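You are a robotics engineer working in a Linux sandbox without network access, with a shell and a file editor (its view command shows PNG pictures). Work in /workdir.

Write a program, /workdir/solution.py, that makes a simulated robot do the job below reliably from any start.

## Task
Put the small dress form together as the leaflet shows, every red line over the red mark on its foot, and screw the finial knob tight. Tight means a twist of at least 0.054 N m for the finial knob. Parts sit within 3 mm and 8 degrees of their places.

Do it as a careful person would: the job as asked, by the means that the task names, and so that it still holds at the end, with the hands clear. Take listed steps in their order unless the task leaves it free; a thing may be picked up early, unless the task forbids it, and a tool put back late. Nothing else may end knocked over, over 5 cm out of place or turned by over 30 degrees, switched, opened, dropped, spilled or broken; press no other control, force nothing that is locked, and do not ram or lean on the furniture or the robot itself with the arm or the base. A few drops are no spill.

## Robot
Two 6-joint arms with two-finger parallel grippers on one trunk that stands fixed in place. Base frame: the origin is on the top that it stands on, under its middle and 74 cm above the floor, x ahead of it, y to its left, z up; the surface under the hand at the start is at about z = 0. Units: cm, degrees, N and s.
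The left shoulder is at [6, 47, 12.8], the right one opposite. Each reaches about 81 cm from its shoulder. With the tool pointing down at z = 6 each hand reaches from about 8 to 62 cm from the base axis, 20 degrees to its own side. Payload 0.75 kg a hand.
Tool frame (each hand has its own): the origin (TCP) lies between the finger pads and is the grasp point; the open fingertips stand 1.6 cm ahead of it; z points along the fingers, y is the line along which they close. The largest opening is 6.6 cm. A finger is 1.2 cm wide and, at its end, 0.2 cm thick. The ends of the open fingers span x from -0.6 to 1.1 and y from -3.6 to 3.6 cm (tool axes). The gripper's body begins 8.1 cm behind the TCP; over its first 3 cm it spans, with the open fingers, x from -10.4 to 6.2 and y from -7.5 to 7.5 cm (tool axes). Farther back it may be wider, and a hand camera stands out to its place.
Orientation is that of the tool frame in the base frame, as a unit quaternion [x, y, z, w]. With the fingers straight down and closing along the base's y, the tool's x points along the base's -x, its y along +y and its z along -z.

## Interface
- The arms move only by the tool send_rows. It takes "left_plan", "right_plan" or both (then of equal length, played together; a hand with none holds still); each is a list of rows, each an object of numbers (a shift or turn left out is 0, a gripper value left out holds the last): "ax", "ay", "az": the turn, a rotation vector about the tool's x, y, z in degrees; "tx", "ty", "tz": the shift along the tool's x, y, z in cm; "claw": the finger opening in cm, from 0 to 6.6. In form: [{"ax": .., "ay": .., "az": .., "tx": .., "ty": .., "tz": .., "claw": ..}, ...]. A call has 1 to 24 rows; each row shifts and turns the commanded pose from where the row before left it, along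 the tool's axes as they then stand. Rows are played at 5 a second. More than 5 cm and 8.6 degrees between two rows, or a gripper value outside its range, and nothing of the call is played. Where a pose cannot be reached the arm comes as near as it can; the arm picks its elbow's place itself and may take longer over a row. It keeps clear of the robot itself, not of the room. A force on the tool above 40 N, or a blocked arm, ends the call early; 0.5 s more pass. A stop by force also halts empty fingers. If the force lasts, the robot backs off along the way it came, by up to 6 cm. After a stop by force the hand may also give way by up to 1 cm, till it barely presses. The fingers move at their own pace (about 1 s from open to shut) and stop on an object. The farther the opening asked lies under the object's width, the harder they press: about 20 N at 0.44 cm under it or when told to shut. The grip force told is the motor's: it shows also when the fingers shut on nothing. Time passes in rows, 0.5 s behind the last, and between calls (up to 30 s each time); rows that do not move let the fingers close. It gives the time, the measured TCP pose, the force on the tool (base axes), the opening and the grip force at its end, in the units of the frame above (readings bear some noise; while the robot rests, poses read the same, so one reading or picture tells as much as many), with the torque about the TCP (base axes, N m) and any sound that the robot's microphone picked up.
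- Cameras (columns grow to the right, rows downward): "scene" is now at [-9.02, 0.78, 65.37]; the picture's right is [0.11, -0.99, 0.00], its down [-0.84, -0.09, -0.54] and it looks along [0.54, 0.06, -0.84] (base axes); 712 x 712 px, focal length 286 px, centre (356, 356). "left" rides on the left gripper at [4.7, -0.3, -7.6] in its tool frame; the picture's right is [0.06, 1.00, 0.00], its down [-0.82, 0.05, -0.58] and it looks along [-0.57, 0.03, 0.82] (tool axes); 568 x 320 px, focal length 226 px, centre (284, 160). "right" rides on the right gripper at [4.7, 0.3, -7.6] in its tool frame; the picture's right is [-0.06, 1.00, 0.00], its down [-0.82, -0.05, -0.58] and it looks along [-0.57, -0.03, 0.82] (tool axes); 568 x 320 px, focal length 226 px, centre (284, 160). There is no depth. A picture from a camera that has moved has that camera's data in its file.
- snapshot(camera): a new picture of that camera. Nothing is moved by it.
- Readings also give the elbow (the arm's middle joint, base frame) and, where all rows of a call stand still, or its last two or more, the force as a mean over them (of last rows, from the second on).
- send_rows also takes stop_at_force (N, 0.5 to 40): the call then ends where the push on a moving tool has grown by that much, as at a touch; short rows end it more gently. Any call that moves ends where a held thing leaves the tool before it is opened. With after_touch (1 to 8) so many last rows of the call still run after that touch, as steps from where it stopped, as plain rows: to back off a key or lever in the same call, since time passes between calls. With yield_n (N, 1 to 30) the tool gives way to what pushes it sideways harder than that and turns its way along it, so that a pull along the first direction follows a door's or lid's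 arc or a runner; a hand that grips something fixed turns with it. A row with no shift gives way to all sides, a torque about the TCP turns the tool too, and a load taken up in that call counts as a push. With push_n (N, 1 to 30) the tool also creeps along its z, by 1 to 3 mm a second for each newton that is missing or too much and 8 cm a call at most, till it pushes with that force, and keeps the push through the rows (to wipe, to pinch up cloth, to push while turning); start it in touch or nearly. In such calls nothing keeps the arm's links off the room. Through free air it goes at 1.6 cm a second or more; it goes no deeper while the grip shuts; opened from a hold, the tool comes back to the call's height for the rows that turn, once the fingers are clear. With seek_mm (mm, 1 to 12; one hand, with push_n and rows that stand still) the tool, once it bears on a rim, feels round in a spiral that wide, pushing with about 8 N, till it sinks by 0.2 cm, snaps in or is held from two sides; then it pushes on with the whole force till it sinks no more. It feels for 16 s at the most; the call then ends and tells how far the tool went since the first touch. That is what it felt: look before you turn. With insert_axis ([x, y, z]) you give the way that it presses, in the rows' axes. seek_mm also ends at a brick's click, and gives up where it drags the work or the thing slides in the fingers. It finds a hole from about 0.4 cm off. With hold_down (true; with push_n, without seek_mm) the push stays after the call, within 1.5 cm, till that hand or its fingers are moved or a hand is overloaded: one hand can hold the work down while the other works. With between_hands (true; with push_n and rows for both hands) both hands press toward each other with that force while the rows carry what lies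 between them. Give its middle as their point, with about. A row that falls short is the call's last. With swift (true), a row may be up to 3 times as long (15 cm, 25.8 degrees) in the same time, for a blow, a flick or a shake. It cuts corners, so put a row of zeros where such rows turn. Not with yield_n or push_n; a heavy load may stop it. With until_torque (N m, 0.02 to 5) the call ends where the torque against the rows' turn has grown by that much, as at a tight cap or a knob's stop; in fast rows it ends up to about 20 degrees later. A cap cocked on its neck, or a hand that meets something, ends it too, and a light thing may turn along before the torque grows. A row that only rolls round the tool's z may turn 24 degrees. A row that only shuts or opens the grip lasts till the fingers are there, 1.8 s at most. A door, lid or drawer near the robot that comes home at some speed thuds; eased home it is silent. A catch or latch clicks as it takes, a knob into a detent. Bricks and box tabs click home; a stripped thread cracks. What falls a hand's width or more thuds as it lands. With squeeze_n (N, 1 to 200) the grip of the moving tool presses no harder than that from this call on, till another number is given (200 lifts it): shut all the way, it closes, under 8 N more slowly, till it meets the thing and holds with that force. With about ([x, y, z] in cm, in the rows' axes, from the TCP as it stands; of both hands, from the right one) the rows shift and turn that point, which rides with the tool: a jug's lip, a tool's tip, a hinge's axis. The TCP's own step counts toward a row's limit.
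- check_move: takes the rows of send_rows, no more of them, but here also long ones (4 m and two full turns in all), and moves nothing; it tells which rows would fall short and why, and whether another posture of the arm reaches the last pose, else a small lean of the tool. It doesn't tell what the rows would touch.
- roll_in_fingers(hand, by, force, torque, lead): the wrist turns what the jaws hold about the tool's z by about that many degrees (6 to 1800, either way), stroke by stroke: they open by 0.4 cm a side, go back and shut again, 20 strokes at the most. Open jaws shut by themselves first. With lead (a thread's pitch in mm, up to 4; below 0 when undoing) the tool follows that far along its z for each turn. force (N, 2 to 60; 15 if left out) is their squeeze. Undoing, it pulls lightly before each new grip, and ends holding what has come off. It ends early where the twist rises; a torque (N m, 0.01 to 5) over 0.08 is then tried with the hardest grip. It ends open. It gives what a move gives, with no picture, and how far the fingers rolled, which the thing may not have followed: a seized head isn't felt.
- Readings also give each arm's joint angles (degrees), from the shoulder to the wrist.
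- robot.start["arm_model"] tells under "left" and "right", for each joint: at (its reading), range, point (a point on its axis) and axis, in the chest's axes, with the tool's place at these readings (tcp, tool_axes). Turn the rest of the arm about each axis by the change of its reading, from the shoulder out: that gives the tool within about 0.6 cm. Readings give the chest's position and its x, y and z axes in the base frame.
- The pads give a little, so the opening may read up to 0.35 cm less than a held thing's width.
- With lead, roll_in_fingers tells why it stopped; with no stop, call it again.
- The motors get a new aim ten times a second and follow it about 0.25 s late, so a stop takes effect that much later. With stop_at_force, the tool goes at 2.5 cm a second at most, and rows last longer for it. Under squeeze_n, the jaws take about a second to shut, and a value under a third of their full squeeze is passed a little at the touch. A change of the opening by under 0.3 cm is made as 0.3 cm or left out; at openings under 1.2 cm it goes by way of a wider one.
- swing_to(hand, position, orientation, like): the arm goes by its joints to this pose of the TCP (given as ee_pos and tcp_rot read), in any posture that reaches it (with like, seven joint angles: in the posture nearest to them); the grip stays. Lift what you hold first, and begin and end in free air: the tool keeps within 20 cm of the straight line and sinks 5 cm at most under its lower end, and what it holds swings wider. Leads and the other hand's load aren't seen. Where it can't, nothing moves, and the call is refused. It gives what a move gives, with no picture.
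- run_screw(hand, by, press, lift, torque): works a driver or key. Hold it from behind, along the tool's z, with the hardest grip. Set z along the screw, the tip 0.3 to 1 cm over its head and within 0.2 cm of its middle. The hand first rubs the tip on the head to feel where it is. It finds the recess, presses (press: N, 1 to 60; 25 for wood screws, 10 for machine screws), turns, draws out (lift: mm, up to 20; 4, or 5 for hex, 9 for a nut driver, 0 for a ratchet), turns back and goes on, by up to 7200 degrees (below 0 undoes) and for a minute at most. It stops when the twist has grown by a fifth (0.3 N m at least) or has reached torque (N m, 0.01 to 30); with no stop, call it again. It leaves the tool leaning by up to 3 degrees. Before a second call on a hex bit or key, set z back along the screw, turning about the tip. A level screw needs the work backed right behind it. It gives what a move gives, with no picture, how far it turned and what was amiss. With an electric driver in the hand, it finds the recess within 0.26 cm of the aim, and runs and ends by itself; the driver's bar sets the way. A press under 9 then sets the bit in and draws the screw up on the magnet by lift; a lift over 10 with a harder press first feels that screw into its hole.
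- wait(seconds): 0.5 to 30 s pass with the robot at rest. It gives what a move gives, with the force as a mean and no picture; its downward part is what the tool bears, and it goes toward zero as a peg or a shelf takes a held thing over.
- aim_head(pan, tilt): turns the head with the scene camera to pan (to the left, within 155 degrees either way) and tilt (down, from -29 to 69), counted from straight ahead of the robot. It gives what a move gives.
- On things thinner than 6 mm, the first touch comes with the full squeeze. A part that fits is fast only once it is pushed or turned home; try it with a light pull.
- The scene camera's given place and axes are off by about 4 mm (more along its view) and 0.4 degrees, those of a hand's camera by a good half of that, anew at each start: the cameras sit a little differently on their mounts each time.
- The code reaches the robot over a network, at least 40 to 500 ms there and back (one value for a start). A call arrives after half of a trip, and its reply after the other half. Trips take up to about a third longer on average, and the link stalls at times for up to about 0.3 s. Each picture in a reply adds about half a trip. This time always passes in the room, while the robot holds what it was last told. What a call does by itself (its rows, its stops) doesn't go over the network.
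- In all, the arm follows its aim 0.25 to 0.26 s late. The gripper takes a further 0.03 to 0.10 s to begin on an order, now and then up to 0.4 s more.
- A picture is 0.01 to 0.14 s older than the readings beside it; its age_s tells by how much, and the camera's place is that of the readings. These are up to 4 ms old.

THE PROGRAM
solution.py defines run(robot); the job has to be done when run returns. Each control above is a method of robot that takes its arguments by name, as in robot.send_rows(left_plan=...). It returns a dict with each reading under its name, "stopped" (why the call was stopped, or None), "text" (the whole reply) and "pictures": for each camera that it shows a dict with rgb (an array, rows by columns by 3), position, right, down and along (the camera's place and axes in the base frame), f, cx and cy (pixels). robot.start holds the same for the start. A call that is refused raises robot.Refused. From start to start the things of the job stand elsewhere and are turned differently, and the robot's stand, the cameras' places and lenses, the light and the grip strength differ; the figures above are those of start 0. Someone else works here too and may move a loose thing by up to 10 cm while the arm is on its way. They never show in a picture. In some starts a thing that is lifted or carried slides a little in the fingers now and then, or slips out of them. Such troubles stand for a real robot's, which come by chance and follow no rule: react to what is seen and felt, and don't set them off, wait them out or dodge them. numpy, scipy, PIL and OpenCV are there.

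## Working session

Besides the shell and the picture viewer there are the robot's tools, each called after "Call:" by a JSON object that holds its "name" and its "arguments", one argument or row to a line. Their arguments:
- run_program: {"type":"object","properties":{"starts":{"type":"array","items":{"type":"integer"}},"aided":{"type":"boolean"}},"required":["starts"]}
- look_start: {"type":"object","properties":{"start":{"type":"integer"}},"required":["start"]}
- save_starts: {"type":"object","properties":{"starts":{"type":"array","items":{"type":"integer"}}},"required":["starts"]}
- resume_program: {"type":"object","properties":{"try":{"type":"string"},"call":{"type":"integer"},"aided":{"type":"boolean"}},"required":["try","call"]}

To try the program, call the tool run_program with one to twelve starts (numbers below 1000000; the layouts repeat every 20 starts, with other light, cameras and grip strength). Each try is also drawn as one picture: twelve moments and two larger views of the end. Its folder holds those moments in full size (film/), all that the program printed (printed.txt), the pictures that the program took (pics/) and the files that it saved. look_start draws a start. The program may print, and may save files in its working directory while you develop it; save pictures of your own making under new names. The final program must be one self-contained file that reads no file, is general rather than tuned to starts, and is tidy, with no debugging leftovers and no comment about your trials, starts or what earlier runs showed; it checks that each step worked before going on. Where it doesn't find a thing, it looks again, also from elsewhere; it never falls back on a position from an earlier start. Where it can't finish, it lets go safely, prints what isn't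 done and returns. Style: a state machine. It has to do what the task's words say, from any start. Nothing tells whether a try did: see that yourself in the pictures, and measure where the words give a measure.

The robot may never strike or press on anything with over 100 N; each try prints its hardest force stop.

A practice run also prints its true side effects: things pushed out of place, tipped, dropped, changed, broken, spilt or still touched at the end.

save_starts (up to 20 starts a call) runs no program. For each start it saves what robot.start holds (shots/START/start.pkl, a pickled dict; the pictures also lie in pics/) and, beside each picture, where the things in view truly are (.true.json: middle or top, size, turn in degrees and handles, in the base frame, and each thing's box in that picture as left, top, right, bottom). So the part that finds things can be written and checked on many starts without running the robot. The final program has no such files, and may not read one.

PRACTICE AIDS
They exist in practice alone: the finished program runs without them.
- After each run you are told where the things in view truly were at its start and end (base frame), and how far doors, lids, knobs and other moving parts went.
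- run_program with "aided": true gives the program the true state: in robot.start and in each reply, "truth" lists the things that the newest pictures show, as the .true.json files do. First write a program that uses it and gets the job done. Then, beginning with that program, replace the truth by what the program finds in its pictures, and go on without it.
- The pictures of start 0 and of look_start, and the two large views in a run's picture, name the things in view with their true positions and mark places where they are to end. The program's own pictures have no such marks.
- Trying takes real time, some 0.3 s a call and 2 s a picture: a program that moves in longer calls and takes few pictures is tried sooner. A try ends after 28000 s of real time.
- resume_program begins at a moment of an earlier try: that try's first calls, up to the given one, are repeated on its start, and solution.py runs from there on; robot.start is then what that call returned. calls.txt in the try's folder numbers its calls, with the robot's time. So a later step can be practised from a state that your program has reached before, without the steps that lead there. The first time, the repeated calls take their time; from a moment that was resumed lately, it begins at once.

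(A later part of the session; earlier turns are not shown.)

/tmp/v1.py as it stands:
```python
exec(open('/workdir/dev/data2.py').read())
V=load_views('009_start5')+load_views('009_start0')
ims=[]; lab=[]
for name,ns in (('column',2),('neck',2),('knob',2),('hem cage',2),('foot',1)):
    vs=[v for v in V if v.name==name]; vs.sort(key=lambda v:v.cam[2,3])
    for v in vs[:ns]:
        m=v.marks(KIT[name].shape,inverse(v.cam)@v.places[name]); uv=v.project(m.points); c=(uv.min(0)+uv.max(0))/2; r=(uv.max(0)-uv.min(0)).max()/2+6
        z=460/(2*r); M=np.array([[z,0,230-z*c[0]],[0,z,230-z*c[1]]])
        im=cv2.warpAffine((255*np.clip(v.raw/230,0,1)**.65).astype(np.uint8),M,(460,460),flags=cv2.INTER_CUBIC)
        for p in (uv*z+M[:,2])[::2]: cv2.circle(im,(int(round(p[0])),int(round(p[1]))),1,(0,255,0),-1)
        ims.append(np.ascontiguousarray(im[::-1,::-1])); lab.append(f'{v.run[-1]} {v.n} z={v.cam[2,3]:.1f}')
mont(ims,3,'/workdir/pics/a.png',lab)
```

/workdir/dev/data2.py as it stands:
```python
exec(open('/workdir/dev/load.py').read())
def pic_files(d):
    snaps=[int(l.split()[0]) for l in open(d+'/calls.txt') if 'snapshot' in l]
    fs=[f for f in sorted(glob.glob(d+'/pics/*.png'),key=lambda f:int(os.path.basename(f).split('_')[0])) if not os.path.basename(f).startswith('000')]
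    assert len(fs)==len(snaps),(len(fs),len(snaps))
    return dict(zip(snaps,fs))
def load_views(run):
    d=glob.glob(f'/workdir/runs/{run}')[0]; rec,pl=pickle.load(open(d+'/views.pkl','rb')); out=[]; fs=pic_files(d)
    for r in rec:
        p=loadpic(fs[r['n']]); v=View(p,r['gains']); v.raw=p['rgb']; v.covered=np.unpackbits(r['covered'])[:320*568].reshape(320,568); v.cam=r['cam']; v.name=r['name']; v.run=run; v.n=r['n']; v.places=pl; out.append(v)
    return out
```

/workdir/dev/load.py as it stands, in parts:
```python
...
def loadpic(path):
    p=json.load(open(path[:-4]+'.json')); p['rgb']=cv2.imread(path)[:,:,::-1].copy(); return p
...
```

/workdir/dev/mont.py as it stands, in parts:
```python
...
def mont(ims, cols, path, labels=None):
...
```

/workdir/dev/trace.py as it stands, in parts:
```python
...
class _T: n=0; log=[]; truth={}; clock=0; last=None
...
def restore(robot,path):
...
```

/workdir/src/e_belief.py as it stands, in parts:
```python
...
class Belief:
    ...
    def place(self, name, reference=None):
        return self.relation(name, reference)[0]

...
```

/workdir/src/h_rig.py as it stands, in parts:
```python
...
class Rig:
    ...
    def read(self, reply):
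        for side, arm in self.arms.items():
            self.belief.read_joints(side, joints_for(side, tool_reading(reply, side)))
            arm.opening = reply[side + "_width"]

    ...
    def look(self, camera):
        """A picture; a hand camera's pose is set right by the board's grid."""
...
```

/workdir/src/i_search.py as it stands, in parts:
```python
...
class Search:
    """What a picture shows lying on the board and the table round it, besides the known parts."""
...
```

View /workdir/pics/ov.png

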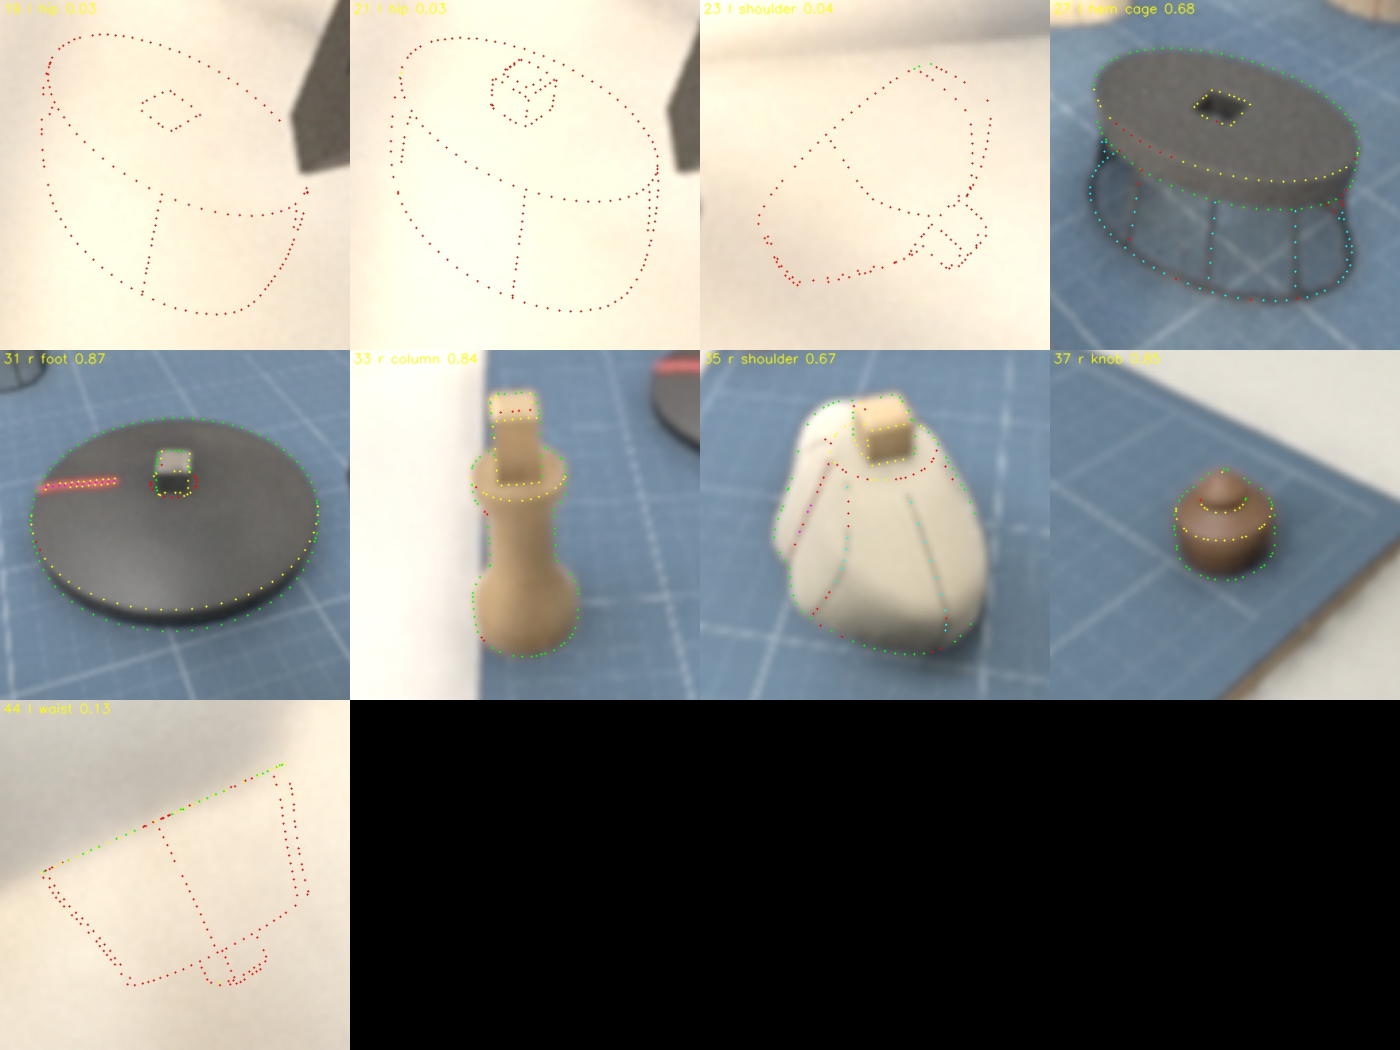

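View /workdir/runs/018_start54/pics/013_scene.png

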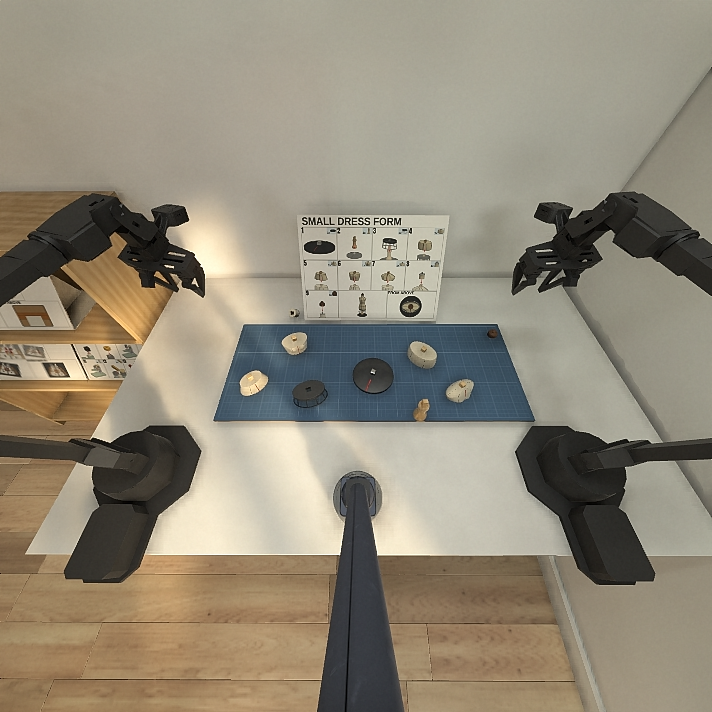

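```bash
cd /workdir && cat src/c_view.py src/f_parts.py
```

```text
# ----------------------------------------------------------------------------
# Matching a shape to a picture
# ----------------------------------------------------------------------------

STEP = 0.5  # pixels between the samples across an edge
PIXEL_NOISE = 0.6
BOARD_COLOUR = np.array([62.0, 80.0, 96.0])
BLUE = 0.17  # the least blueness of the board


def sample(image, spots):
    flat = np.ascontiguousarray(spots.reshape(len(spots), -1, 2), np.float32)
    values = cv2.remap(image, flat, None, cv2.INTER_LINEAR, borderMode=cv2.BORDER_REPLICATE)
    return values.reshape(spots.shape[:-1] + image.shape[2:])


def blueness(tone):
    return tone[..., 2] - tone[..., 0]


def redness(tone):
    """How much redder a tone is than cloth, wood or steel of the same warmth."""
    return tone[..., 0] - tone[..., 1] + 0.38 * blueness(tone)


def ramp(values, low, high):
    return np.clip((values - low) / (high - low), 0, 1)


@dataclass
class Marks:
    """Edge points of a shape as a camera should see them (camera frame)."""
    points: np.ndarray
    planes: np.ndarray
    kinds: np.ndarray

    def __getitem__(self, keep):
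        return Marks(self.points[keep], self.planes[keep], self.kinds[keep])

    @property
    def across(self):
        return unit(self.planes[:, :2])


@dataclass
class Fit:
    pose: np.ndarray  # of the shape, in the camera frame
    information: np.ndarray  # what the picture alone tells about that pose
    pull: np.ndarray  # the gradient that goes with the information
    marks: Marks
    support: np.ndarray  # from 0 to 1 for each mark

    def share(self, *kinds):
        chosen = np.isin(self.marks.kinds, kinds or (OUTLINE, DARK_LINE, RED_LINE, LIGHT_LINE))
        return self.support[chosen].sum() / (chosen.sum() + 3)

    @property
    def red_mark(self):
        """Above 0 where the red mark shows as it should, below 0 where it is missed."""
        return float(np.clip((self.support[self.marks.kinds == RED_LINE] - 0.2).sum() / 10, -0.2, 0.3))


def colour_gains(rgb):
    """Gains that give the work board the same colour in every camera."""
    smooth = cv2.blur(rgb.astype(np.float32), (5, 5)) + 1
    ratio = smooth[..., 2] / smooth[..., 0]
    board = (ratio > 1.2) & (smooth[..., 2] > 50)
    if board.mean() < 0.005:
        return np.ones(3, np.float32)
    return (BOARD_COLOUR / np.median(smooth[board], axis=0)).astype(np.float32)


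class View:
    def __init__(self, picture, gains):
        self.light = cv2.GaussianBlur((picture["rgb"].astype(np.float32) * gains) ** 2, (0, 0), 0.6)
        self.rgb = np.sqrt(self.light)
        self.focal = picture["f"]
        self.middle = np.array([picture["cx"], picture["cy"]]) - 0.5
        axes = np.array([picture["right"], picture["down"], picture["along"]]).T
        self.told = pose(Rotation.from_matrix(axes).as_matrix(), picture["position"])
        self.tone = np.log(self.rgb + 25)
        self.covered = np.zeros(self.rgb.shape[:2], np.uint8)

    def project(self, points):
        return points[..., :2] / np.maximum(points[..., 2:], 0.5) * self.focal + self.middle

    def ground(self, camera, spots, height):
        """Where the rays through these pixels meet a level plane."""
        rays = np.concatenate([(spots - self.middle) / self.focal, np.ones_like(spots[..., :1])], -1) @ camera[:3, :3].T
        return camera[:3, 3] + rays * (height - camera[2, 3]) / np.minimum(rays[..., 2:], -1e-3)

    def shows(self, points):
        spots = np.rint(self.project(points)).astype(int)
        limit = np.array(self.covered.shape[::-1]) - 4
        inside = ((spots > 2) & (spots < limit)).all(-1) & (points[..., 2] > 2)
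        spots = np.clip(spots, 0, limit)
        return inside & (self.covered[spots[..., 1], spots[..., 0]] == 0)

    def cover(self, spots, rim):
        """Rules out the convex region round these pixels, and a rim beyond."""
        hull = cv2.convexHull(np.rint(spots).astype(np.int32))
        cv2.fillConvexPoly(self.covered, hull, 1)
        cv2.polylines(self.covered, [hull], True, 1, 2 * rim)

    def marks(self, shape, place, others=(), gap=2.5):
        """The visible edge points of shape at place; others are (shape, place) that may hide it."""
        points, planes, kinds = shape.edges(inverse(place)[:3, 3])
        marks = Marks(carry(place, points), planes @ place[:3, :3].T, kinds)
        marks = marks[self.shows(marks.points)]
        cells = np.floor(self.project(marks.points) / gap) @ (8, 8192) + marks.kinds
        marks = marks[np.unique(cells, return_index=True)[1]]
        for body, where in [(shape, place), *others]:
            back = inverse(where)
            marks = marks[~body.hides(carry(back, marks.points), back[:3, 3])]
        return marks

    def peaks(self, marks, reach):
        """Places and strengths of the edges and lines that lie across each mark."""
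        pad = 7
        count = 2 * int(reach / STEP) + 3
        steps = (np.arange(count + 2 * pad) - (count - 1) / 2 - pad) * STEP
        across = marks.across
        spots = self.project(marks.points)[:, None] + steps[:, None] * across[:, None]
        along = (across @ [[0, 1], [-1, 0]])[:, None]
        light = sum(sample(self.light, spots + k * along) for k in (-1, 0, 1)) / 3
        tone = np.log(np.sqrt(light) + 25)

        def at(values, k):
            return values[:, pad + k:pad + k + count]

        shape = norm(at(light, 2) - at(light, -2))
        strength = np.minimum(1.5 * norm(at(tone, 2) - at(tone, -2)), norm(at(tone, 5) - at(tone, -5)))
        on_board = blueness(at(tone, -5)) > BLUE
        strength[on_board & (marks.kinds == OUTLINE)[:, None]] *= 0.3
        for kind, values, side, gain in ((DARK_LINE, -tone.mean(2), 4, 1.5),
                                         (RED_LINE, tone[..., 0] - tone[..., 1], 7, 1.5),
                                         (LIGHT_LINE, tone[..., :2].mean(2), 5, 2.0)):
            rows = marks.kinds == kind
            values = values[rows]
            core = (at(values, -1) + at(values, 0) + at(values, 1)) / 3
            shape[rows] = core - (at(values, -side) + at(values, side)) / 2
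            strength[rows] = gain * (core - np.maximum(at(values, -side), at(values, side)))
        strength[~(blueness(at(tone, 6) + at(tone, -6)) > 2 * BLUE)
                 & (marks.kinds == LIGHT_LINE)[:, None]] = 0
        left, mid, right = shape[:, :-2], shape[:, 1:-1], shape[:, 2:]
        top = (mid > left) & (mid >= right)
        finer = 0.5 * (left - right) / np.minimum(left - 2 * mid + right, -1e-6)
        places = steps[pad + 1:-pad - 1] + STEP * np.where(top, finer, 0)
        strength = np.maximum(strength[:, 1:-1], 0) ** 2
        return places, top * strength / (strength + 0.08 ** 2)

    def slopes(self, marks, origin):
        """How far each mark moves across its edge for a pose step of the shape at origin."""
        scale = self.focal / marks.points[:, 2] / norm(marks.planes[:, :2])
        push = marks.planes * scale[:, None]
        return np.c_[push, np.radians(np.cross(marks.points - origin, push))]

    def best_guess(self, marks, place, covariance, rng):
        """The step within covariance that brings the marks nearest to edges."""
        slopes = self.slopes(marks, place[:3, 3])
        doubt = np.sqrt(((slopes @ covariance) * slopes).sum(1))
        reach = float(np.clip(2.5 * np.quantile(doubt, 0.8), 3, 40))
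        places, strengths = self.peaks(marks, reach)
        root = np.linalg.cholesky(covariance + 1e-9 * np.eye(6))
        slopes = slopes @ root
        draws = rng.normal(size=(600, 6)) * rng.uniform(0.2, 1.3, (600, 1))
        draws[0] = 0
        columns = np.arange(len(slopes))
        for blur in np.geomspace(max(reach / 6, 1), 0.8, 4):
            width = 2 * int(3 * blur / STEP) + 1
            bell = np.exp(-0.5 * ((np.arange(width) - width // 2) * STEP / blur) ** 2)
            score = np.zeros_like(strengths)
            padded = np.pad(strengths, ((0, 0), (width // 2, width // 2)))
            for k in range(width):
                np.maximum(score, bell[k] * padded[:, k:k + score.shape[1]], out=score)
            score[:, [0, -1]] = 0
            cells = np.rint(draws @ slopes.T / STEP).astype(int) + score.shape[1] // 2
            total = score[columns, np.clip(cells, 0, score.shape[1] - 1)].sum(1)
            best = draws[np.argsort((draws ** 2).sum(1) - total)[:20]]
            local = np.linalg.inv(np.eye(6) + slopes.T @ slopes / len(slopes) / (0.6 * blur) ** 2)
            draws = np.repeat(best, 20, 0) + rng.normal(size=(400, 6)) @ np.linalg.cholesky(local).T
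            draws[::20] = best
        return root @ best[0]

    def fit(self, shape, expected, covariance, others=()):
        """Fits shape near the expected pose. Gives None where too little of it is in view."""
        marks = self.marks(shape, expected, others, gap=4)
        if len(marks.kinds) < 12:
            return None
        place = nudged(expected, self.best_guess(marks, expected, covariance, np.random.default_rng(0)))
        prior = np.linalg.inv(covariance + 1e-9 * np.eye(6))
        for widths in ((2.5, 2.0, 1.5, 1.2), (1.2, 1.0, 0.8, 0.8)):
            marks = self.marks(shape, place, others)
            if len(marks.kinds) < 12:
                return None
            places, strengths = self.peaks(marks, 2.5 * widths[0])
            slopes = self.slopes(marks, place[:3, 3])
            rows, step, start = np.arange(len(slopes)), np.zeros(6), offset(place, expected)
            for width in widths:
                misses = places - (slopes @ step)[:, None]
                weights = strengths * np.exp(-0.5 * (misses / width) ** 2)
                chosen = weights.argmax(1)
                support = weights[rows, chosen]
                weighted = slopes.T * support / PIXEL_NOISE ** 2
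                information, pull = weighted @ slopes, weighted @ places[rows, chosen]
                step = np.linalg.solve(information + prior, pull - prior @ start)
            place = nudged(place, step)
        return Fit(place, information, pull - information @ step, marks, support)
# ----------------------------------------------------------------------------
# The kit, the work board and the gripper
# ----------------------------------------------------------------------------

PEG_HALF, PEG_HEIGHT, CHAMFER, SOCKET_HALF = 0.6, 1.2, 0.15, 0.64
BOARD_SIZE, GRID = np.array([80.0, 32.0, 0.9]), 5
FINGERTIP = np.array([0.37, 0.0, 1.6])  # midway between the fingers' end edges
LEAFLET_CORNERS = np.array([(-21, 0), (21, 0), (21, 30.5), (-21, 30.5)])
LEAFLET_LEAN = 30
FULL_OPENING = 6.6
ROUND = 24

# Cuts through the torso: height, half width, depth in front, depth behind, swell of the bust.
TORSO = np.array([
    (0.0, 4.15, 2.54, 2.75, 0.00), (0.7, 4.27, 2.65, 2.88, 0.00), (1.4, 4.29, 2.65, 2.90, 0.00),
    (2.1, 4.27, 2.63, 2.88, 0.00), (3.0, 4.17, 2.58, 2.81, 0.00), (4.0, 3.96, 2.46, 2.65, 0.00),
    (4.8, 3.79, 2.42, 2.55, 0.00), (5.6, 3.46, 2.29, 2.33, 0.00), (6.5, 3.16, 2.16, 2.11, 0.00),
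    (7.4, 2.96, 2.06, 1.95, 0.00), (8.2, 3.09, 2.18, 2.04, 0.02), (9.0, 3.24, 2.34, 2.11, 0.16),
    (9.7, 3.38, 2.53, 2.19, 0.39), (10.3, 3.47, 2.66, 2.26, 0.60), (10.9, 3.56, 2.65, 2.34, 0.64),
    (11.6, 3.67, 2.49, 2.36, 0.42), (12.1, 3.89, 2.43, 2.35, 0.21), (12.6, 4.09, 2.31, 2.27, 0.04),
    (13.1, 4.26, 2.11, 2.15, 0.00), (13.5, 4.26, 1.96, 2.05, 0.00), (13.9, 3.78, 1.77, 1.88, 0.00),
    (14.3, 3.08, 1.59, 1.68, 0.00), (14.7, 2.24, 1.44, 1.49, 0.00), (15.0, 1.28, 1.34, 1.32, 0.00)])
TORSO_CUT = PchipInterpolator(TORSO[:, 0], TORSO[:, 1:].T, axis=1)


def section_shape(low, high):
    def surface(angle, z):
        width, front, back, swell = TORSO_CUT(low + z)
        x, y = np.cos(angle), np.sin(angle)
        front = front + swell * np.exp(-((abs(x) - 0.42) / 0.35) ** 2)
        return np.stack(np.broadcast_arrays(width * x, np.where(y < 0, front, back) * y, z), -1)

    height = high - low
    shape = Shape(height + PEG_HEIGHT)
    shape.add_solid(surface(ANGLES, np.linspace(0, height, 25)[:, None]))
    shape.add_peg(PEG_HALF, height, shape.height, CHAMFER)
    shape.add_socket(SOCKET_HALF, 0, -1)
    z = np.linspace(0.2, height - 0.2, 16)
    for degrees in (-90, -120, -60, 0, 60, 120, 180):
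        angle = np.radians(degrees)
        points = surface(angle, z)
        normals = unit(np.cross(surface(angle + 0.01, z) - points, surface(angle, z + 0.01) - points))
        shape.add_line(points + 0.02 * normals, normals, RED_LINE if degrees == -90 else DARK_LINE)
    return shape


def foot_shape():
    shape = Shape(2.8)
    dome = [(5.53, 0.99), (3.6, 1.35), (2.6, 1.51), (0.9, 1.6)]
    shape.add_lathe([(5.56, 0), (5.6, 0.7), dome[0]], dome)
    shape.add_peg(PEG_HALF, 1.6, 2.8, CHAMFER)
    for x in (-0.15, 0, 0.15):
        shape.add_line(between((x, -2.2, 1.63), (x, -5.2, 1.21), 12), UP, CREASE if x else RED_LINE)
    return shape


def column_shape():
    shape = Shape(7.8)
    shape.add_lathe([(1.59, 0), (1.61, 1.0), (1.08, 1.85), (0.95, 2.46), (0.95, 4.37), (1.29, 5.0), (1.3, 5.6)])
    shape.add_peg(PEG_HALF, 5.6, 7.8, CHAMFER)
    shape.add_socket(SOCKET_HALF, 0, -1)
    return shape


def cage_shape():
    shape = Shape(4.2)
    shape.add_solid([ring(1, z) * (4.05, 2.58, 1) for z in np.linspace(3.21, 4.19, 5)])
    shape.add_socket(SOCKET_HALF, 4.19, 1)
    shape.add_socket(SOCKET_HALF, 3.21, -1)
    shape.add_line(ring(1, 0.08) * (4.41, 2.9, 1), 0 * UP, DARK_LINE)
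    for angle in np.radians(np.arange(0, 360, 36)):
        way = np.array([np.cos(angle), np.sin(angle), 1])
        shape.add_line(between(way * (4.38, 2.88, 0.3), way * (3.81, 2.34, 3.2), 6), 0 * UP, DARK_LINE)
    return shape


def neck_shape():
    shape = Shape(3.2)
    shape.add_lathe([(1.34, 0), (1.22, 2.0)], [(1.3, 2.0), (1.3, 2.2)])
    shape.add_lathe([(0.28, 2.2), (0.28, 3.1), (0.18, 3.2)])
    shape.add_socket(SOCKET_HALF, 0, -1)
    return shape


def knob_shape():
    shape = Shape(2.57)
    shape.add_lathe([(1.19, 0), (1.3, 0.14), (1.32, 1.1), (1.24, 1.38)], [(1.24, 1.38), (0.58, 1.71)],
                    [(0.58, 1.71), (0.66, 1.99), (0.62, 2.13), (0.24, 2.48), (0.02, 2.57)])
    return shape


def beyond_board(points):
    """How far points (board frame) lie outside the board's outline."""
    return (abs(points[..., :2]) - BOARD_SIZE[:2] / 2).max(-1)


def board_shape():
    shape = Shape(BOARD_SIZE[2])
    top = shape.height
    for x in range(-39, 37, GRID):
        shape.add_line(between((x, -15, top), (x, 15, top), 45), UP, LIGHT_LINE)
    for y in range(-15, 16, GRID):
        shape.add_line(between((-39, y, top), (39, y, top), 117), UP, LIGHT_LINE)
    return shape


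def leaflet_shape():
    """The frames of its panels, and its edges. It leans back from its bottom edge."""
    shape = Shape(LAYER)

    def add(a, b, kind):
        points = between((a[0], 0, a[1]), (b[0], 0, b[1]), int(norm(np.subtract(a, b))))
        shape.add_line(carry(turn(0, -LEAFLET_LEAN), points), 0 * UP, kind)

    for z in (0.85, 9.6, 18.45, 27.4):
        add((-20, z), (20, z), DARK_LINE)
    for x, low, high in ((-20, 1, 27), (-10, 1, 27), (0, 10, 27), (5, 1, 9), (10, 10, 27), (20, 1, 27)):
        add((x, low), (x, high), DARK_LINE)
    for a, b in zip(LEAFLET_CORNERS, np.roll(LEAFLET_CORNERS, 1, 0)):
        add(a, b, CREASE)
    return shape


def finger_corners(opening, sign):
    """Along one finger's outline: outer root, outer tip, both inner tips, inner root."""
    corners = np.array([(1.62, 1.77, -2.1), (0.86, 0.16, 1.6), (0.86, 0.0, 1.6),
                        (-0.12, 0.0, 1.6), (-1.78, 0.47, -3.1)])
    return (corners + (0, opening / 2, 0)) * (1, sign, 1)


def fingers_shape(opening):
    shape = Shape(LAYER)
    for sign in (1, -1):
        corners = finger_corners(opening, sign)
        for k, count in ((0, 16), (2, 6), (3, 16)):
            shape.add_line(between(corners[k], corners[k + 1], count)[::-sign], 0 * UP, OUTLINE)
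    return shape


def hand_balls(opening):
    """Balls (x, y, z, radius) that enclose the gripper, in the tool frame."""
    finger = [(0.37, 0.1, 1.15, 0.48), (0.35, 0.45, 0.2, 0.9), (0.25, 0.9, -1.5, 1.5),
              (0.1, 1.3, -3.5, 2.3), (0.1, 1.6, -6.0, 3.1)]
    balls = [(x, sign * (opening / 2 + y), z, r) for x, y, z, r in finger for sign in (1, -1)]
    balls += [(0, y, -10.0, 3.3) for y in (-5.2, -2.6, 0, 2.6, 5.2)]
    balls += [(4.9, 0, -8.0, 2.0), (-8.0, 0, -11.0, 3.8), (-4.0, 0, -12.5, 2.8),
              (0, 0, -14.5, 3.6), (0, 0, -18.5, 4.0)]
    return np.array(balls)


@dataclass
class Pinch:
    """A place on a part's axis where the fingers can take it."""
    height: float
    width: float
    depth: float  # how far the fingertips go past it when they come along the axis
    sides: int  # from how many sides
    most_tilt: int  # from the axis
    across: float = FINGERTIP[0]  # where it lies along the tool's x
    cost: float = 0.0


@dataclass
class Part:
    name: str
    shape: Shape
    colour: tuple
    pinches: list
    carrier: str  # the part whose peg or stud it goes on
    seat: float  # the height of its underside on that part
    symmetry: int = 1  # how many turns about its axis fit alike
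    sink: float = PEG_HEIGHT  # how far it goes down over the peg
    mouth: float = 0.0  # the height of its socket's mouth

    @cached_property
    def radius(self):
        return float(norm(self.shape.skin[:, :2]).max())

    @cached_property
    def middle(self):
        return UP * self.shape.height / 2

    @cached_property
    def postures(self):
        """The poses in which it may lie over the origin, as far as they look different."""
        rounded = self.symmetry >= 4 or self.name == "foot"
        rests = [tilt for tilt in self.shape.rests if tilt <= 180 or not rounded]
        return [turn(2, yaw) @ self.shape.resting(tilt) for tilt in rests
                for yaw in range(0, 1 if rounded and tilt % 180 == 0 else 360, 15)]

    def spins(self, place):
        """The turns about its axis that only its peg, socket or red mark tell apart."""
        if self.name == "foot":
            return range(0, 360, 15)
        if self.name == "column" or self.name == "neck" and tilt_of(place) > 45:
            return range(0, 90, 18)
        return range(0, 360 // self.symmetry, 180)


def make_kit():
    def peg(base):
        return Pinch(base + PEG_HEIGHT / 2, 2 * PEG_HALF, 0.35, 4, 60)

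    def section(name, low, high, carrier, seat):
        return Part(name, section_shape(low, high), (132, 125, 103), [peg(high - low)], carrier, seat)

    black, wood, grey, brown = (58, 58, 56), (122, 100, 69), (94, 91, 80), (76, 57, 42)
    shaft = Pinch(3.4, 1.9, 0.8, ROUND, 135, cost=2)
    parts = [Part("foot", foot_shape(), black, [peg(1.6)], "board", BOARD_SIZE[2]),
             Part("column", column_shape(), wood, [Pinch(6.6, 2 * PEG_HALF, 0.55, 4, 60), shaft], "foot", 1.6, 4),
             Part("hem cage", cage_shape(), black, [Pinch(3.7, 5.16, 0.45, 2, 45)], "column", 2.4, 2, 2.2, 3.2),
             section("hip", 0.0, 4.0, "column", 6.6),
             section("waist", 4.0, 7.4, "hip", 4.0),
             section("bust", 7.4, 11.6, "waist", 3.4),
             section("shoulder", 11.6, 15.0, "bust", 4.2),
             Part("neck", neck_shape(), grey, [Pinch(1.3, 2.55, 0.8, ROUND, 180)], "shoulder", 3.4, 4),
             Part("knob", knob_shape(), brown, [Pinch(1.0, 2.64, 0.7, ROUND, 180, across=0)],
                  "neck", 2.26, ROUND, 0.94)]
    return {part.name: part for part in parts}


KIT = make_kit()
ORDER = list(KIT)
BOARD, LEAFLET = board_shape(), leaflet_shape()
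```

```bash
cd /workdir && cat dev/load.py dev/v1.py dev/mont.py dev/ed.py; ls runs; ls runs/018_start54/ck | head -30; ls shots
```

```text
import glob, json, pickle, os, sys, time
for _f in sorted(glob.glob('/workdir/src/[a-y]_*.py')): exec(compile(open(_f).read(), _f, 'exec'))
sys.path.insert(0,'/workdir/dev')
from mont import mont
np.set_printoptions(precision=2, suppress=True, linewidth=200)
def loadpic(path):
    p=json.load(open(path[:-4]+'.json')); p['rgb']=cv2.imread(path)[:,:,::-1].copy(); return p
COL=[(0,255,0),(255,255,0),(0,255,255),(255,0,255),(255,255,255)]
def draw(view,marksets,box=None,z=3,flip=True,sup=None):
    H,W=view.rgb.shape[:2]
    if box is None:
        uv=np.vstack([view.project(m.points) for m in marksets]); lo=uv.min(0)-12; hi=uv.max(0)+12
        box=(int(max(lo[0],0)),int(max(lo[1],0)),int(min(hi[0],W)),int(min(hi[1],H)))
    if z>20: z=z/max(box[2]-box[0],box[3]-box[1])
    im=(255*np.clip(view.rgb[box[1]:box[3],box[0]:box[2]]/255.,0,1)**0.7).astype(np.uint8)
    im=cv2.resize(im,None,fx=z,fy=z,interpolation=cv2.INTER_CUBIC)
    for j,m in enumerate(marksets):
        for i,(p,k) in enumerate(zip((view.project(m.points)-box[:2]+.5)*z-.5,m.kinds)):
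            c=COL[k] if sup is None or sup[j][i]>0.3 else (255,0,0)
            cv2.circle(im,(int(round(p[0])),int(round(p[1]))),1,c,-1)
    return np.ascontiguousarray(im[::-1,::-1]) if flip else im
def short(n): return {'dress form foot':'foot','turned column':'column','hem cage':'cage','finial knob':'knob','dress form work board':'board','dress form leaflet':'leaflet'}.get(n,n.split()[0])
def truth_of(start):
    tr={}
    for f in sorted(glob.glob(f'/workdir/shots/{start}/pics/*.true.json')):
        j=json.load(open(f))
        for t in (j if isinstance(j,list) else j['things']): tr[short(t['name'])]=t
    return tr
exec(open('/workdir/dev/data2.py').read())
def load_run(run):
    d=glob.glob(f'/workdir/runs/{run}')[0]; rec,gains=pickle.load(open(d+'/views.pkl','rb')); fs=pic_files(d); out=[]
    for r in rec:
        p=loadpic(fs[r['n']]); v=View(p,gains[r['camera'].split()[0]]); v.raw=p['rgb']; H,W=v.covered.shape
        v.covered=np.unpackbits(r['covered'])[:H*W].reshape(H,W); v.camera=r['camera']; v.rec=r; v.tag=r['tag']; v.n=r['n']; v.cam=r['cam']; v.pic=p; out.append(v)
    return out
RUNS=[f'017_start{n}' for n in (22,23,24,28,33,34,35,36,39)]
import cv2, numpy as np, pickle, sys
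def mont(ims, cols, path, labels=None):
    ims=[im.copy() for im in ims]
    if labels:
        for im,l in zip(ims,labels): cv2.putText(im,str(l),(4,16),0,0.55,(255,255,0),1,cv2.LINE_AA)
    H=max(i.shape[0] for i in ims); W=max(i.shape[1] for i in ims)
    ims=[cv2.copyMakeBorder(i,0,H-i.shape[0],0,W-i.shape[1],cv2.BORDER_CONSTANT) for i in ims]
    while len(ims)%cols: ims.append(np.zeros_like(ims[0]))
    cv2.imwrite(path,np.vstack([np.hstack(ims[i:i+cols]) for i in range(0,len(ims),cols)])[:,:,::-1])
def sub(path, old, new, count=1):
    s=open('/workdir/'+path).read(); assert old in s, (path, old); open('/workdir/'+path,'w').write(s.replace(old,new,count))
def cut(path,a,b,new=''):
    s=open('/workdir/'+path).read(); i=s.index(a); j=s.index(b,i) if b else len(s); open('/workdir/'+path,'w').write(s[:i]+new+s[j:])
002_start1
003_start0
004_start0
005_start1
006_start19
007_start19
008_start0
009_start0
009_start5
010_start0
010_start19
010_start5
010_start6
011_start0
011_start6
012_start6
013_start6
014_start6
015_start6
016_start6
017_start22
017_start23
017_start24
017_start28
017_start31
017_start33
017_start34
017_start35
017_start36
017_start39
018_start40
018_start44
018_start54
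0000_WAKE.pkl
0010_SURVEY.pkl
0011_CHOOSE.pkl
0011_EXAMINE.pkl
0014_CHOOSE.pkl
0014_EXAMINE.pkl
0016_CHOOSE.pkl
0016_EXAMINE.pkl
0023_CHOOSE.pkl
0023_EXAMINE.pkl
0025_CHOOSE.pkl
0025_EXAMINE.pkl
0027_CHOOSE.pkl
0027_EXAMINE.pkl
0031_CHOOSE.pkl
0031_EXAMINE.pkl
0033_CHOOSE.pkl
0033_EXAMINE.pkl
0035_CHOOSE.pkl
0035_EXAMINE.pkl
0037_CHOOSE.pkl
0037_SURVEY.pkl
0039_CHOOSE.pkl
0039_EXAMINE.pkl
0042_CHOOSE.pkl
0042_EXAMINE.pkl
0046_CHOOSE.pkl
0046_EXAMINE.pkl
0052_CHOOSE.pkl
0052_EXAMINE.pkl
0
1
10
11
12
13
14
15
16
17
18
19
2
3
4
5
6
7
8
9
```

```bash
cd /workdir && cat > dev/h1.py <<'E'
# offline harness: restore a checkpoint and pair it with recorded pictures
exec(open('/workdir/dev/load.py').read())
import contextlib, io
exec(open('/workdir/dev/trace.py').read())
def rundir(run): return glob.glob('/workdir/runs/'+run)[0]
def recorded(run):
    d=rundir(run); log=pickle.load(open(d+'/log.pkl','rb'))
    fs=[f for f in sorted(glob.glob(d+'/pics/*.png'),key=lambda f:int(os.path.basename(f).split('_')[0])) if not os.path.basename(f).startswith('000')]
    snaps=[i+1 for i,(c,k,r) in enumerate(log) if c=='snapshot']
    return log,dict(zip(snaps,fs))
class Feed:
    class Refused(Exception): pass
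    def __init__(s,run,n): s.log,s.files=recorded(run); s.i=n; s.start=s.log[n-1][2]
    def __getattr__(s,name):
        def f(**kw):
            c,k,r=s.log[s.i]; s.i+=1; assert c==name,(s.i,c,name); r=dict(r)
            if c=='snapshot': r['pictures']={k['camera']:loadpic(s.files[s.i])}
            return r
        return f
def at(run,n):
    """job restored at the last checkpoint before call n, with the picture of call n"""
    d=rundir(run); ck=[f for f in sorted(glob.glob(d+'/ck/*.pkl'),key=os.path.getmtime) if int(os.path.basename(f)[:4])<n][-1]
    feed=Feed(run,n-1); job,state=restore(feed,ck); _T.n=n-1
    for c,k,r in feed.log[int(os.path.basename(ck)[:4]):n-1]:
        if 'left_ee_pos' in r: job.rig.read(r)
    return job,job.rig.look(feed.log[n-1][1]['camera'])
def maps(s):
    v=s.view; im=(255*np.clip(v.rgb/230,0,1)**.7).astype(np.uint8); m=np.dstack([s.filled*255,s.bare*120,0*s.bare]).astype(np.uint8)
    return im,m
E
cat > /tmp/t.py <<'E'
exec(open('/workdir/dev/h1.py').read())
os.chdir('/tmp')
job,v=at('018_start54',11); s=Search(job.rig,v,set()); im,m=maps(s)
print(job.belief.place('leaflet')[:3,3], _T.truth['leaflet'], _T.truth['neck'])
mont([cv2.resize(x[250:560,60:660],None,fx=2,fy=2,interpolation=cv2.INTER_CUBIC) for x in (im,m)],1,'/workdir/pics/a.png')
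E
python /tmp/t.py
```

```text
[51.68 -4.22  0.  ] {'name': 'dress form leaflet', 'centre': [61.1, -4.1, 13.3], 'size': [42.0, 19.3, 26.5], 'yaw': -91.0, 'tilt': 0, 'foot_top_z': [0.0, 26.5]} {'name': 'neck section', 'centre': [53.9, 20.3, 1.3], 'size': [2.7, 2.7, 3.2], 'yaw': -100.0, 'tilt': 137, 'foot_top_z': [-1.1, 3.7]}
```

View /workdir/pics/a.png

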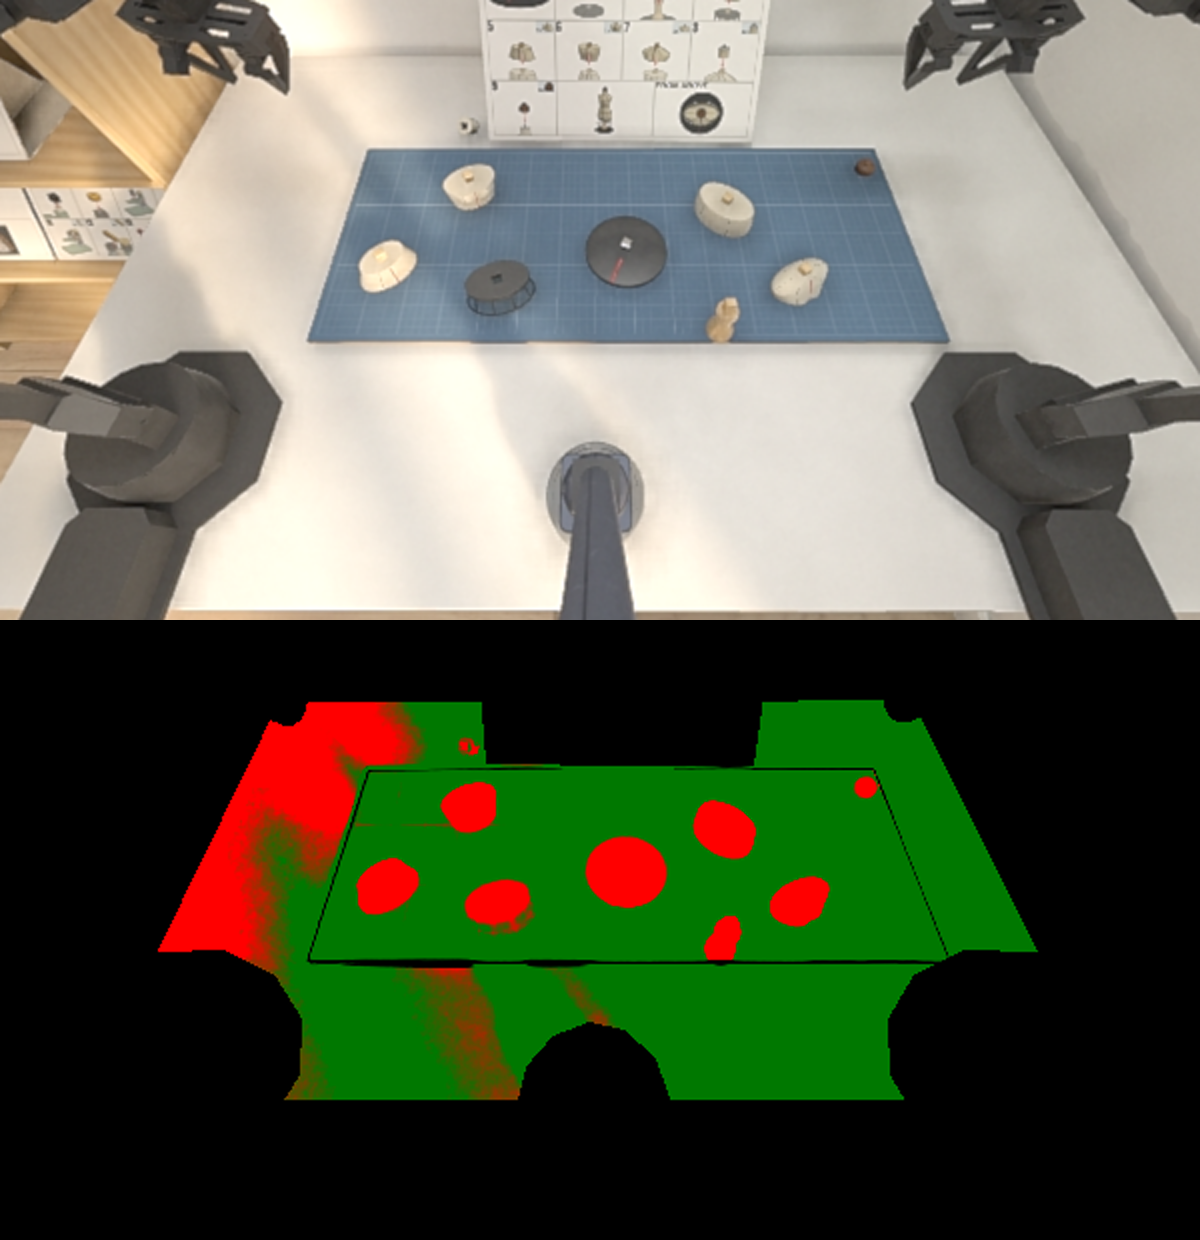

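Call:
{"name": "save_starts", "arguments": {
  "starts": [100,101,102,103,104,105,106,107,108,109,110,111,112,113,114,115,116,117,118,119]
}}

```text
shots/100: start.pkl, pics/000_scene.true.json, pics/000_right.true.json, pics/000_left.true.json
shots/101: start.pkl, pics/000_scene.true.json, pics/000_right.true.json, pics/000_left.true.json
shots/102: start.pkl, pics/000_scene.true.json, pics/000_right.true.json, pics/000_left.true.json
shots/103: start.pkl, pics/000_scene.true.json, pics/000_right.true.json, pics/000_left.true.json
shots/104: start.pkl, pics/000_scene.true.json, pics/000_right.true.json, pics/000_left.true.json
shots/105: start.pkl, pics/000_scene.true.json, pics/000_right.true.json, pics/000_left.true.json
shots/106: start.pkl, pics/000_scene.true.json, pics/000_right.true.json, pics/000_left.true.json
shots/107: start.pkl, pics/000_scene.true.json, pics/000_right.true.json, pics/000_left.true.json
shots/108: start.pkl, pics/000_scene.true.json, pics/000_right.true.json, pics/000_left.true.json
shots/109: start.pkl, pics/000_scene.true.json, pics/000_right.true.json, pics/000_left.true.json
shots/110: start.pkl, pics/000_scene.true.json, pics/000_right.true.json, pics/000_left.true.json
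shots/111: start.pkl, pics/000_scene.true.json, pics/000_right.true.json, pics/000_left.true.json
shots/112: start.pkl, pics/000_scene.true.json, pics/000_right.true.json, pics/000_left.true.json
shots/113: start.pkl, pics/000_scene.true.json, pics/000_right.true.json, pics/000_left.true.json
shots/114: start.pkl, pics/000_scene.true.json, pics/000_right.true.json, pics/000_left.true.json
shots/115: start.pkl, pics/000_scene.true.json, pics/000_right.true.json, pics/000_left.true.json
shots/116: start.pkl, pics/000_scene.true.json, pics/000_right.true.json, pics/000_left.true.json
shots/117: start.pkl, pics/000_scene.true.json, pics/000_right.true.json, pics/000_left.true.json
shots/118: start.pkl, pics/000_scene.true.json, pics/000_right.true.json, pics/000_left.true.json
shots/119: start.pkl, pics/000_scene.true.json, pics/000_right.true.json, pics/000_left.true.json
```

```bash
cd /workdir && cat > /tmp/t.py <<'E'
exec(open('/workdir/dev/load.py').read())
ims=[];lab=[]
for n in list(range(20))+list(range(100,120)):
    im=cv2.imread(f'/workdir/shots/{n}/pics/000_scene.png')[:,:,::-1]; ims.append(cv2.resize(im[170:590,30:680],(280,180),interpolation=cv2.INTER_AREA)); lab.append(n)
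mont(ims,5,'/workdir/pics/a.png',lab)
E
python /tmp/t.py; cat runs/018_start44/trace.txt | grep -v '^  \[' | cut -c1-220
```

```text
[10 13s] WAKE -> SURVEY  cpu 1.0
[11 13s] SURVEY -> CHOOSE  cpu 2.5
[11 13s] CHOOSE -> EXAMINE  cpu 0.0
[17 36s] EXAMINE -> CHOOSE  cpu 4.5
[17 36s] CHOOSE -> EXAMINE  cpu 0.0
[19 41s] EXAMINE -> CHOOSE  cpu 1.3
[19 41s] CHOOSE -> EXAMINE  cpu 0.0
[21 49s] EXAMINE -> CHOOSE  cpu 1.1
[21 49s] CHOOSE -> EXAMINE  cpu 0.0
[23 53s] EXAMINE -> CHOOSE  cpu 0.5
[23 53s] CHOOSE -> EXAMINE  cpu 0.0
[25 58s] EXAMINE -> CHOOSE  cpu 1.0
[25 58s] CHOOSE -> EXAMINE  cpu 0.0
[29 70s] EXAMINE -> CHOOSE  cpu 0.6
[29 70s] CHOOSE -> EXAMINE  cpu 0.0
[36 89s] EXAMINE -> CHOOSE  cpu 1.1
[36 89s] CHOOSE -> EXAMINE  cpu 0.0
[40 99s] EXAMINE -> CHOOSE  cpu 0.7
[40 99s] CHOOSE -> EXAMINE  cpu 0.0
[42 105s] EXAMINE -> CHOOSE  cpu 0.4
[42 105s] KNOWN foot d0.4 t0/0 y1 | colu d0.3 t92/94 | hem  d0.4 t0/0 y1 | hip d0.5 t0/0 y-1 | wais d0.4 t0/0 y-0 | bust d0.5 t0/0 y0 | shou d0.2 t0/0 y0 | neck d0.3 t0/0 | knob d0.4 t89/85
[42 105s] CHOOSE -> REACH foot right fits=False from [44.09  2.68] tilt 0 to [ 23.94 -11.67] tilt 0 hand tilt 30/30 cpu 0.1
[49 118s] REACH -> GRASP  cpu 0.6
[55 127s] GRASP -> SLIDE foot w=1.17 inhand [-0.01  0.   -0.1 ] cpu 0.1
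[63 148s] SLIDE -> CHOOSE  cpu 0.1
[63 148s] CHOOSE -> REACH column right fits=True from [ 15.3  -18.35] tilt 92 to [ 24.27 -11.89] tilt 0 hand tilt 34/60 cpu 1.1
[69 161s] REACH -> GRASP  cpu 0.4
[75 170s] GRASP -> ALIGN column w=1.09 inhand [-0.11 -0.03 -0.01] cpu 0.1
[98 209s] ALIGN -> INSERT column astray [-0.02  0.06  1.44 -0.14 -0.1   0.03] sd [0.02 0.02 0.02 0.14 0.14 0.45] F=None true [24.0, -12.4, 7.9] yaw -164.0 tilt 0 cpu 1.5
[102 215s] INSERT -> RELEASE column astray [-0.04 -0.01  0.03 -0.43  0.17  0.  ] sd [0.03 0.08 0.03 0.47 0.27 0.85] F=None true [24.0, -12.3, 6.4] yaw -164.0 tilt 1 cpu 0.1
[106 219s] RELEASE -> CHOOSE column astray [-0.02  0.01  0.01  0.04 -0.07  0.29] sd [0.02 0.02 0.01 0.15 0.14 0.73] F=None true [24.0, -12.3, 6.4] yaw -164.0 tilt 0 cpu 0.2
[106 219s] CHOOSE -> REACH hem cage right fits=True from [23.37  4.09] tilt 0 to [ 24.28 -11.92] tilt 0 hand tilt 0/0 cpu 0.0
[111 235s] REACH -> GRASP  cpu 0.1
[118 245s] GRASP -> ALIGN hem cage w=5.07 inhand [ 0.02 -0.05 -0.04] cpu 0.1
[127 264s] ALIGN -> INSERT hem cage astray [-0.07  0.06  2.44  0.08 -0.3   0.06] sd [0.02 0.02 0.02 0.19 0.17 0.68] F=None true [24.1, -12.3, 9.4] yaw 15.0 tilt 1 cpu 0.6
[131 270s] INSERT -> RELEASE hem cage astray [-0.   -0.04  0.   -0.94 -0.3  -0.64] sd [0.02 0.09 0.06 0.32 0.3  1.34] F=None true [24.0, -12.3, 7.0] yaw 15.0 tilt 1 cpu 0.1
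Not done: these parts are not fitted or not tight: hem cage, hip, waist, bust, shoulder, neck, knob
```

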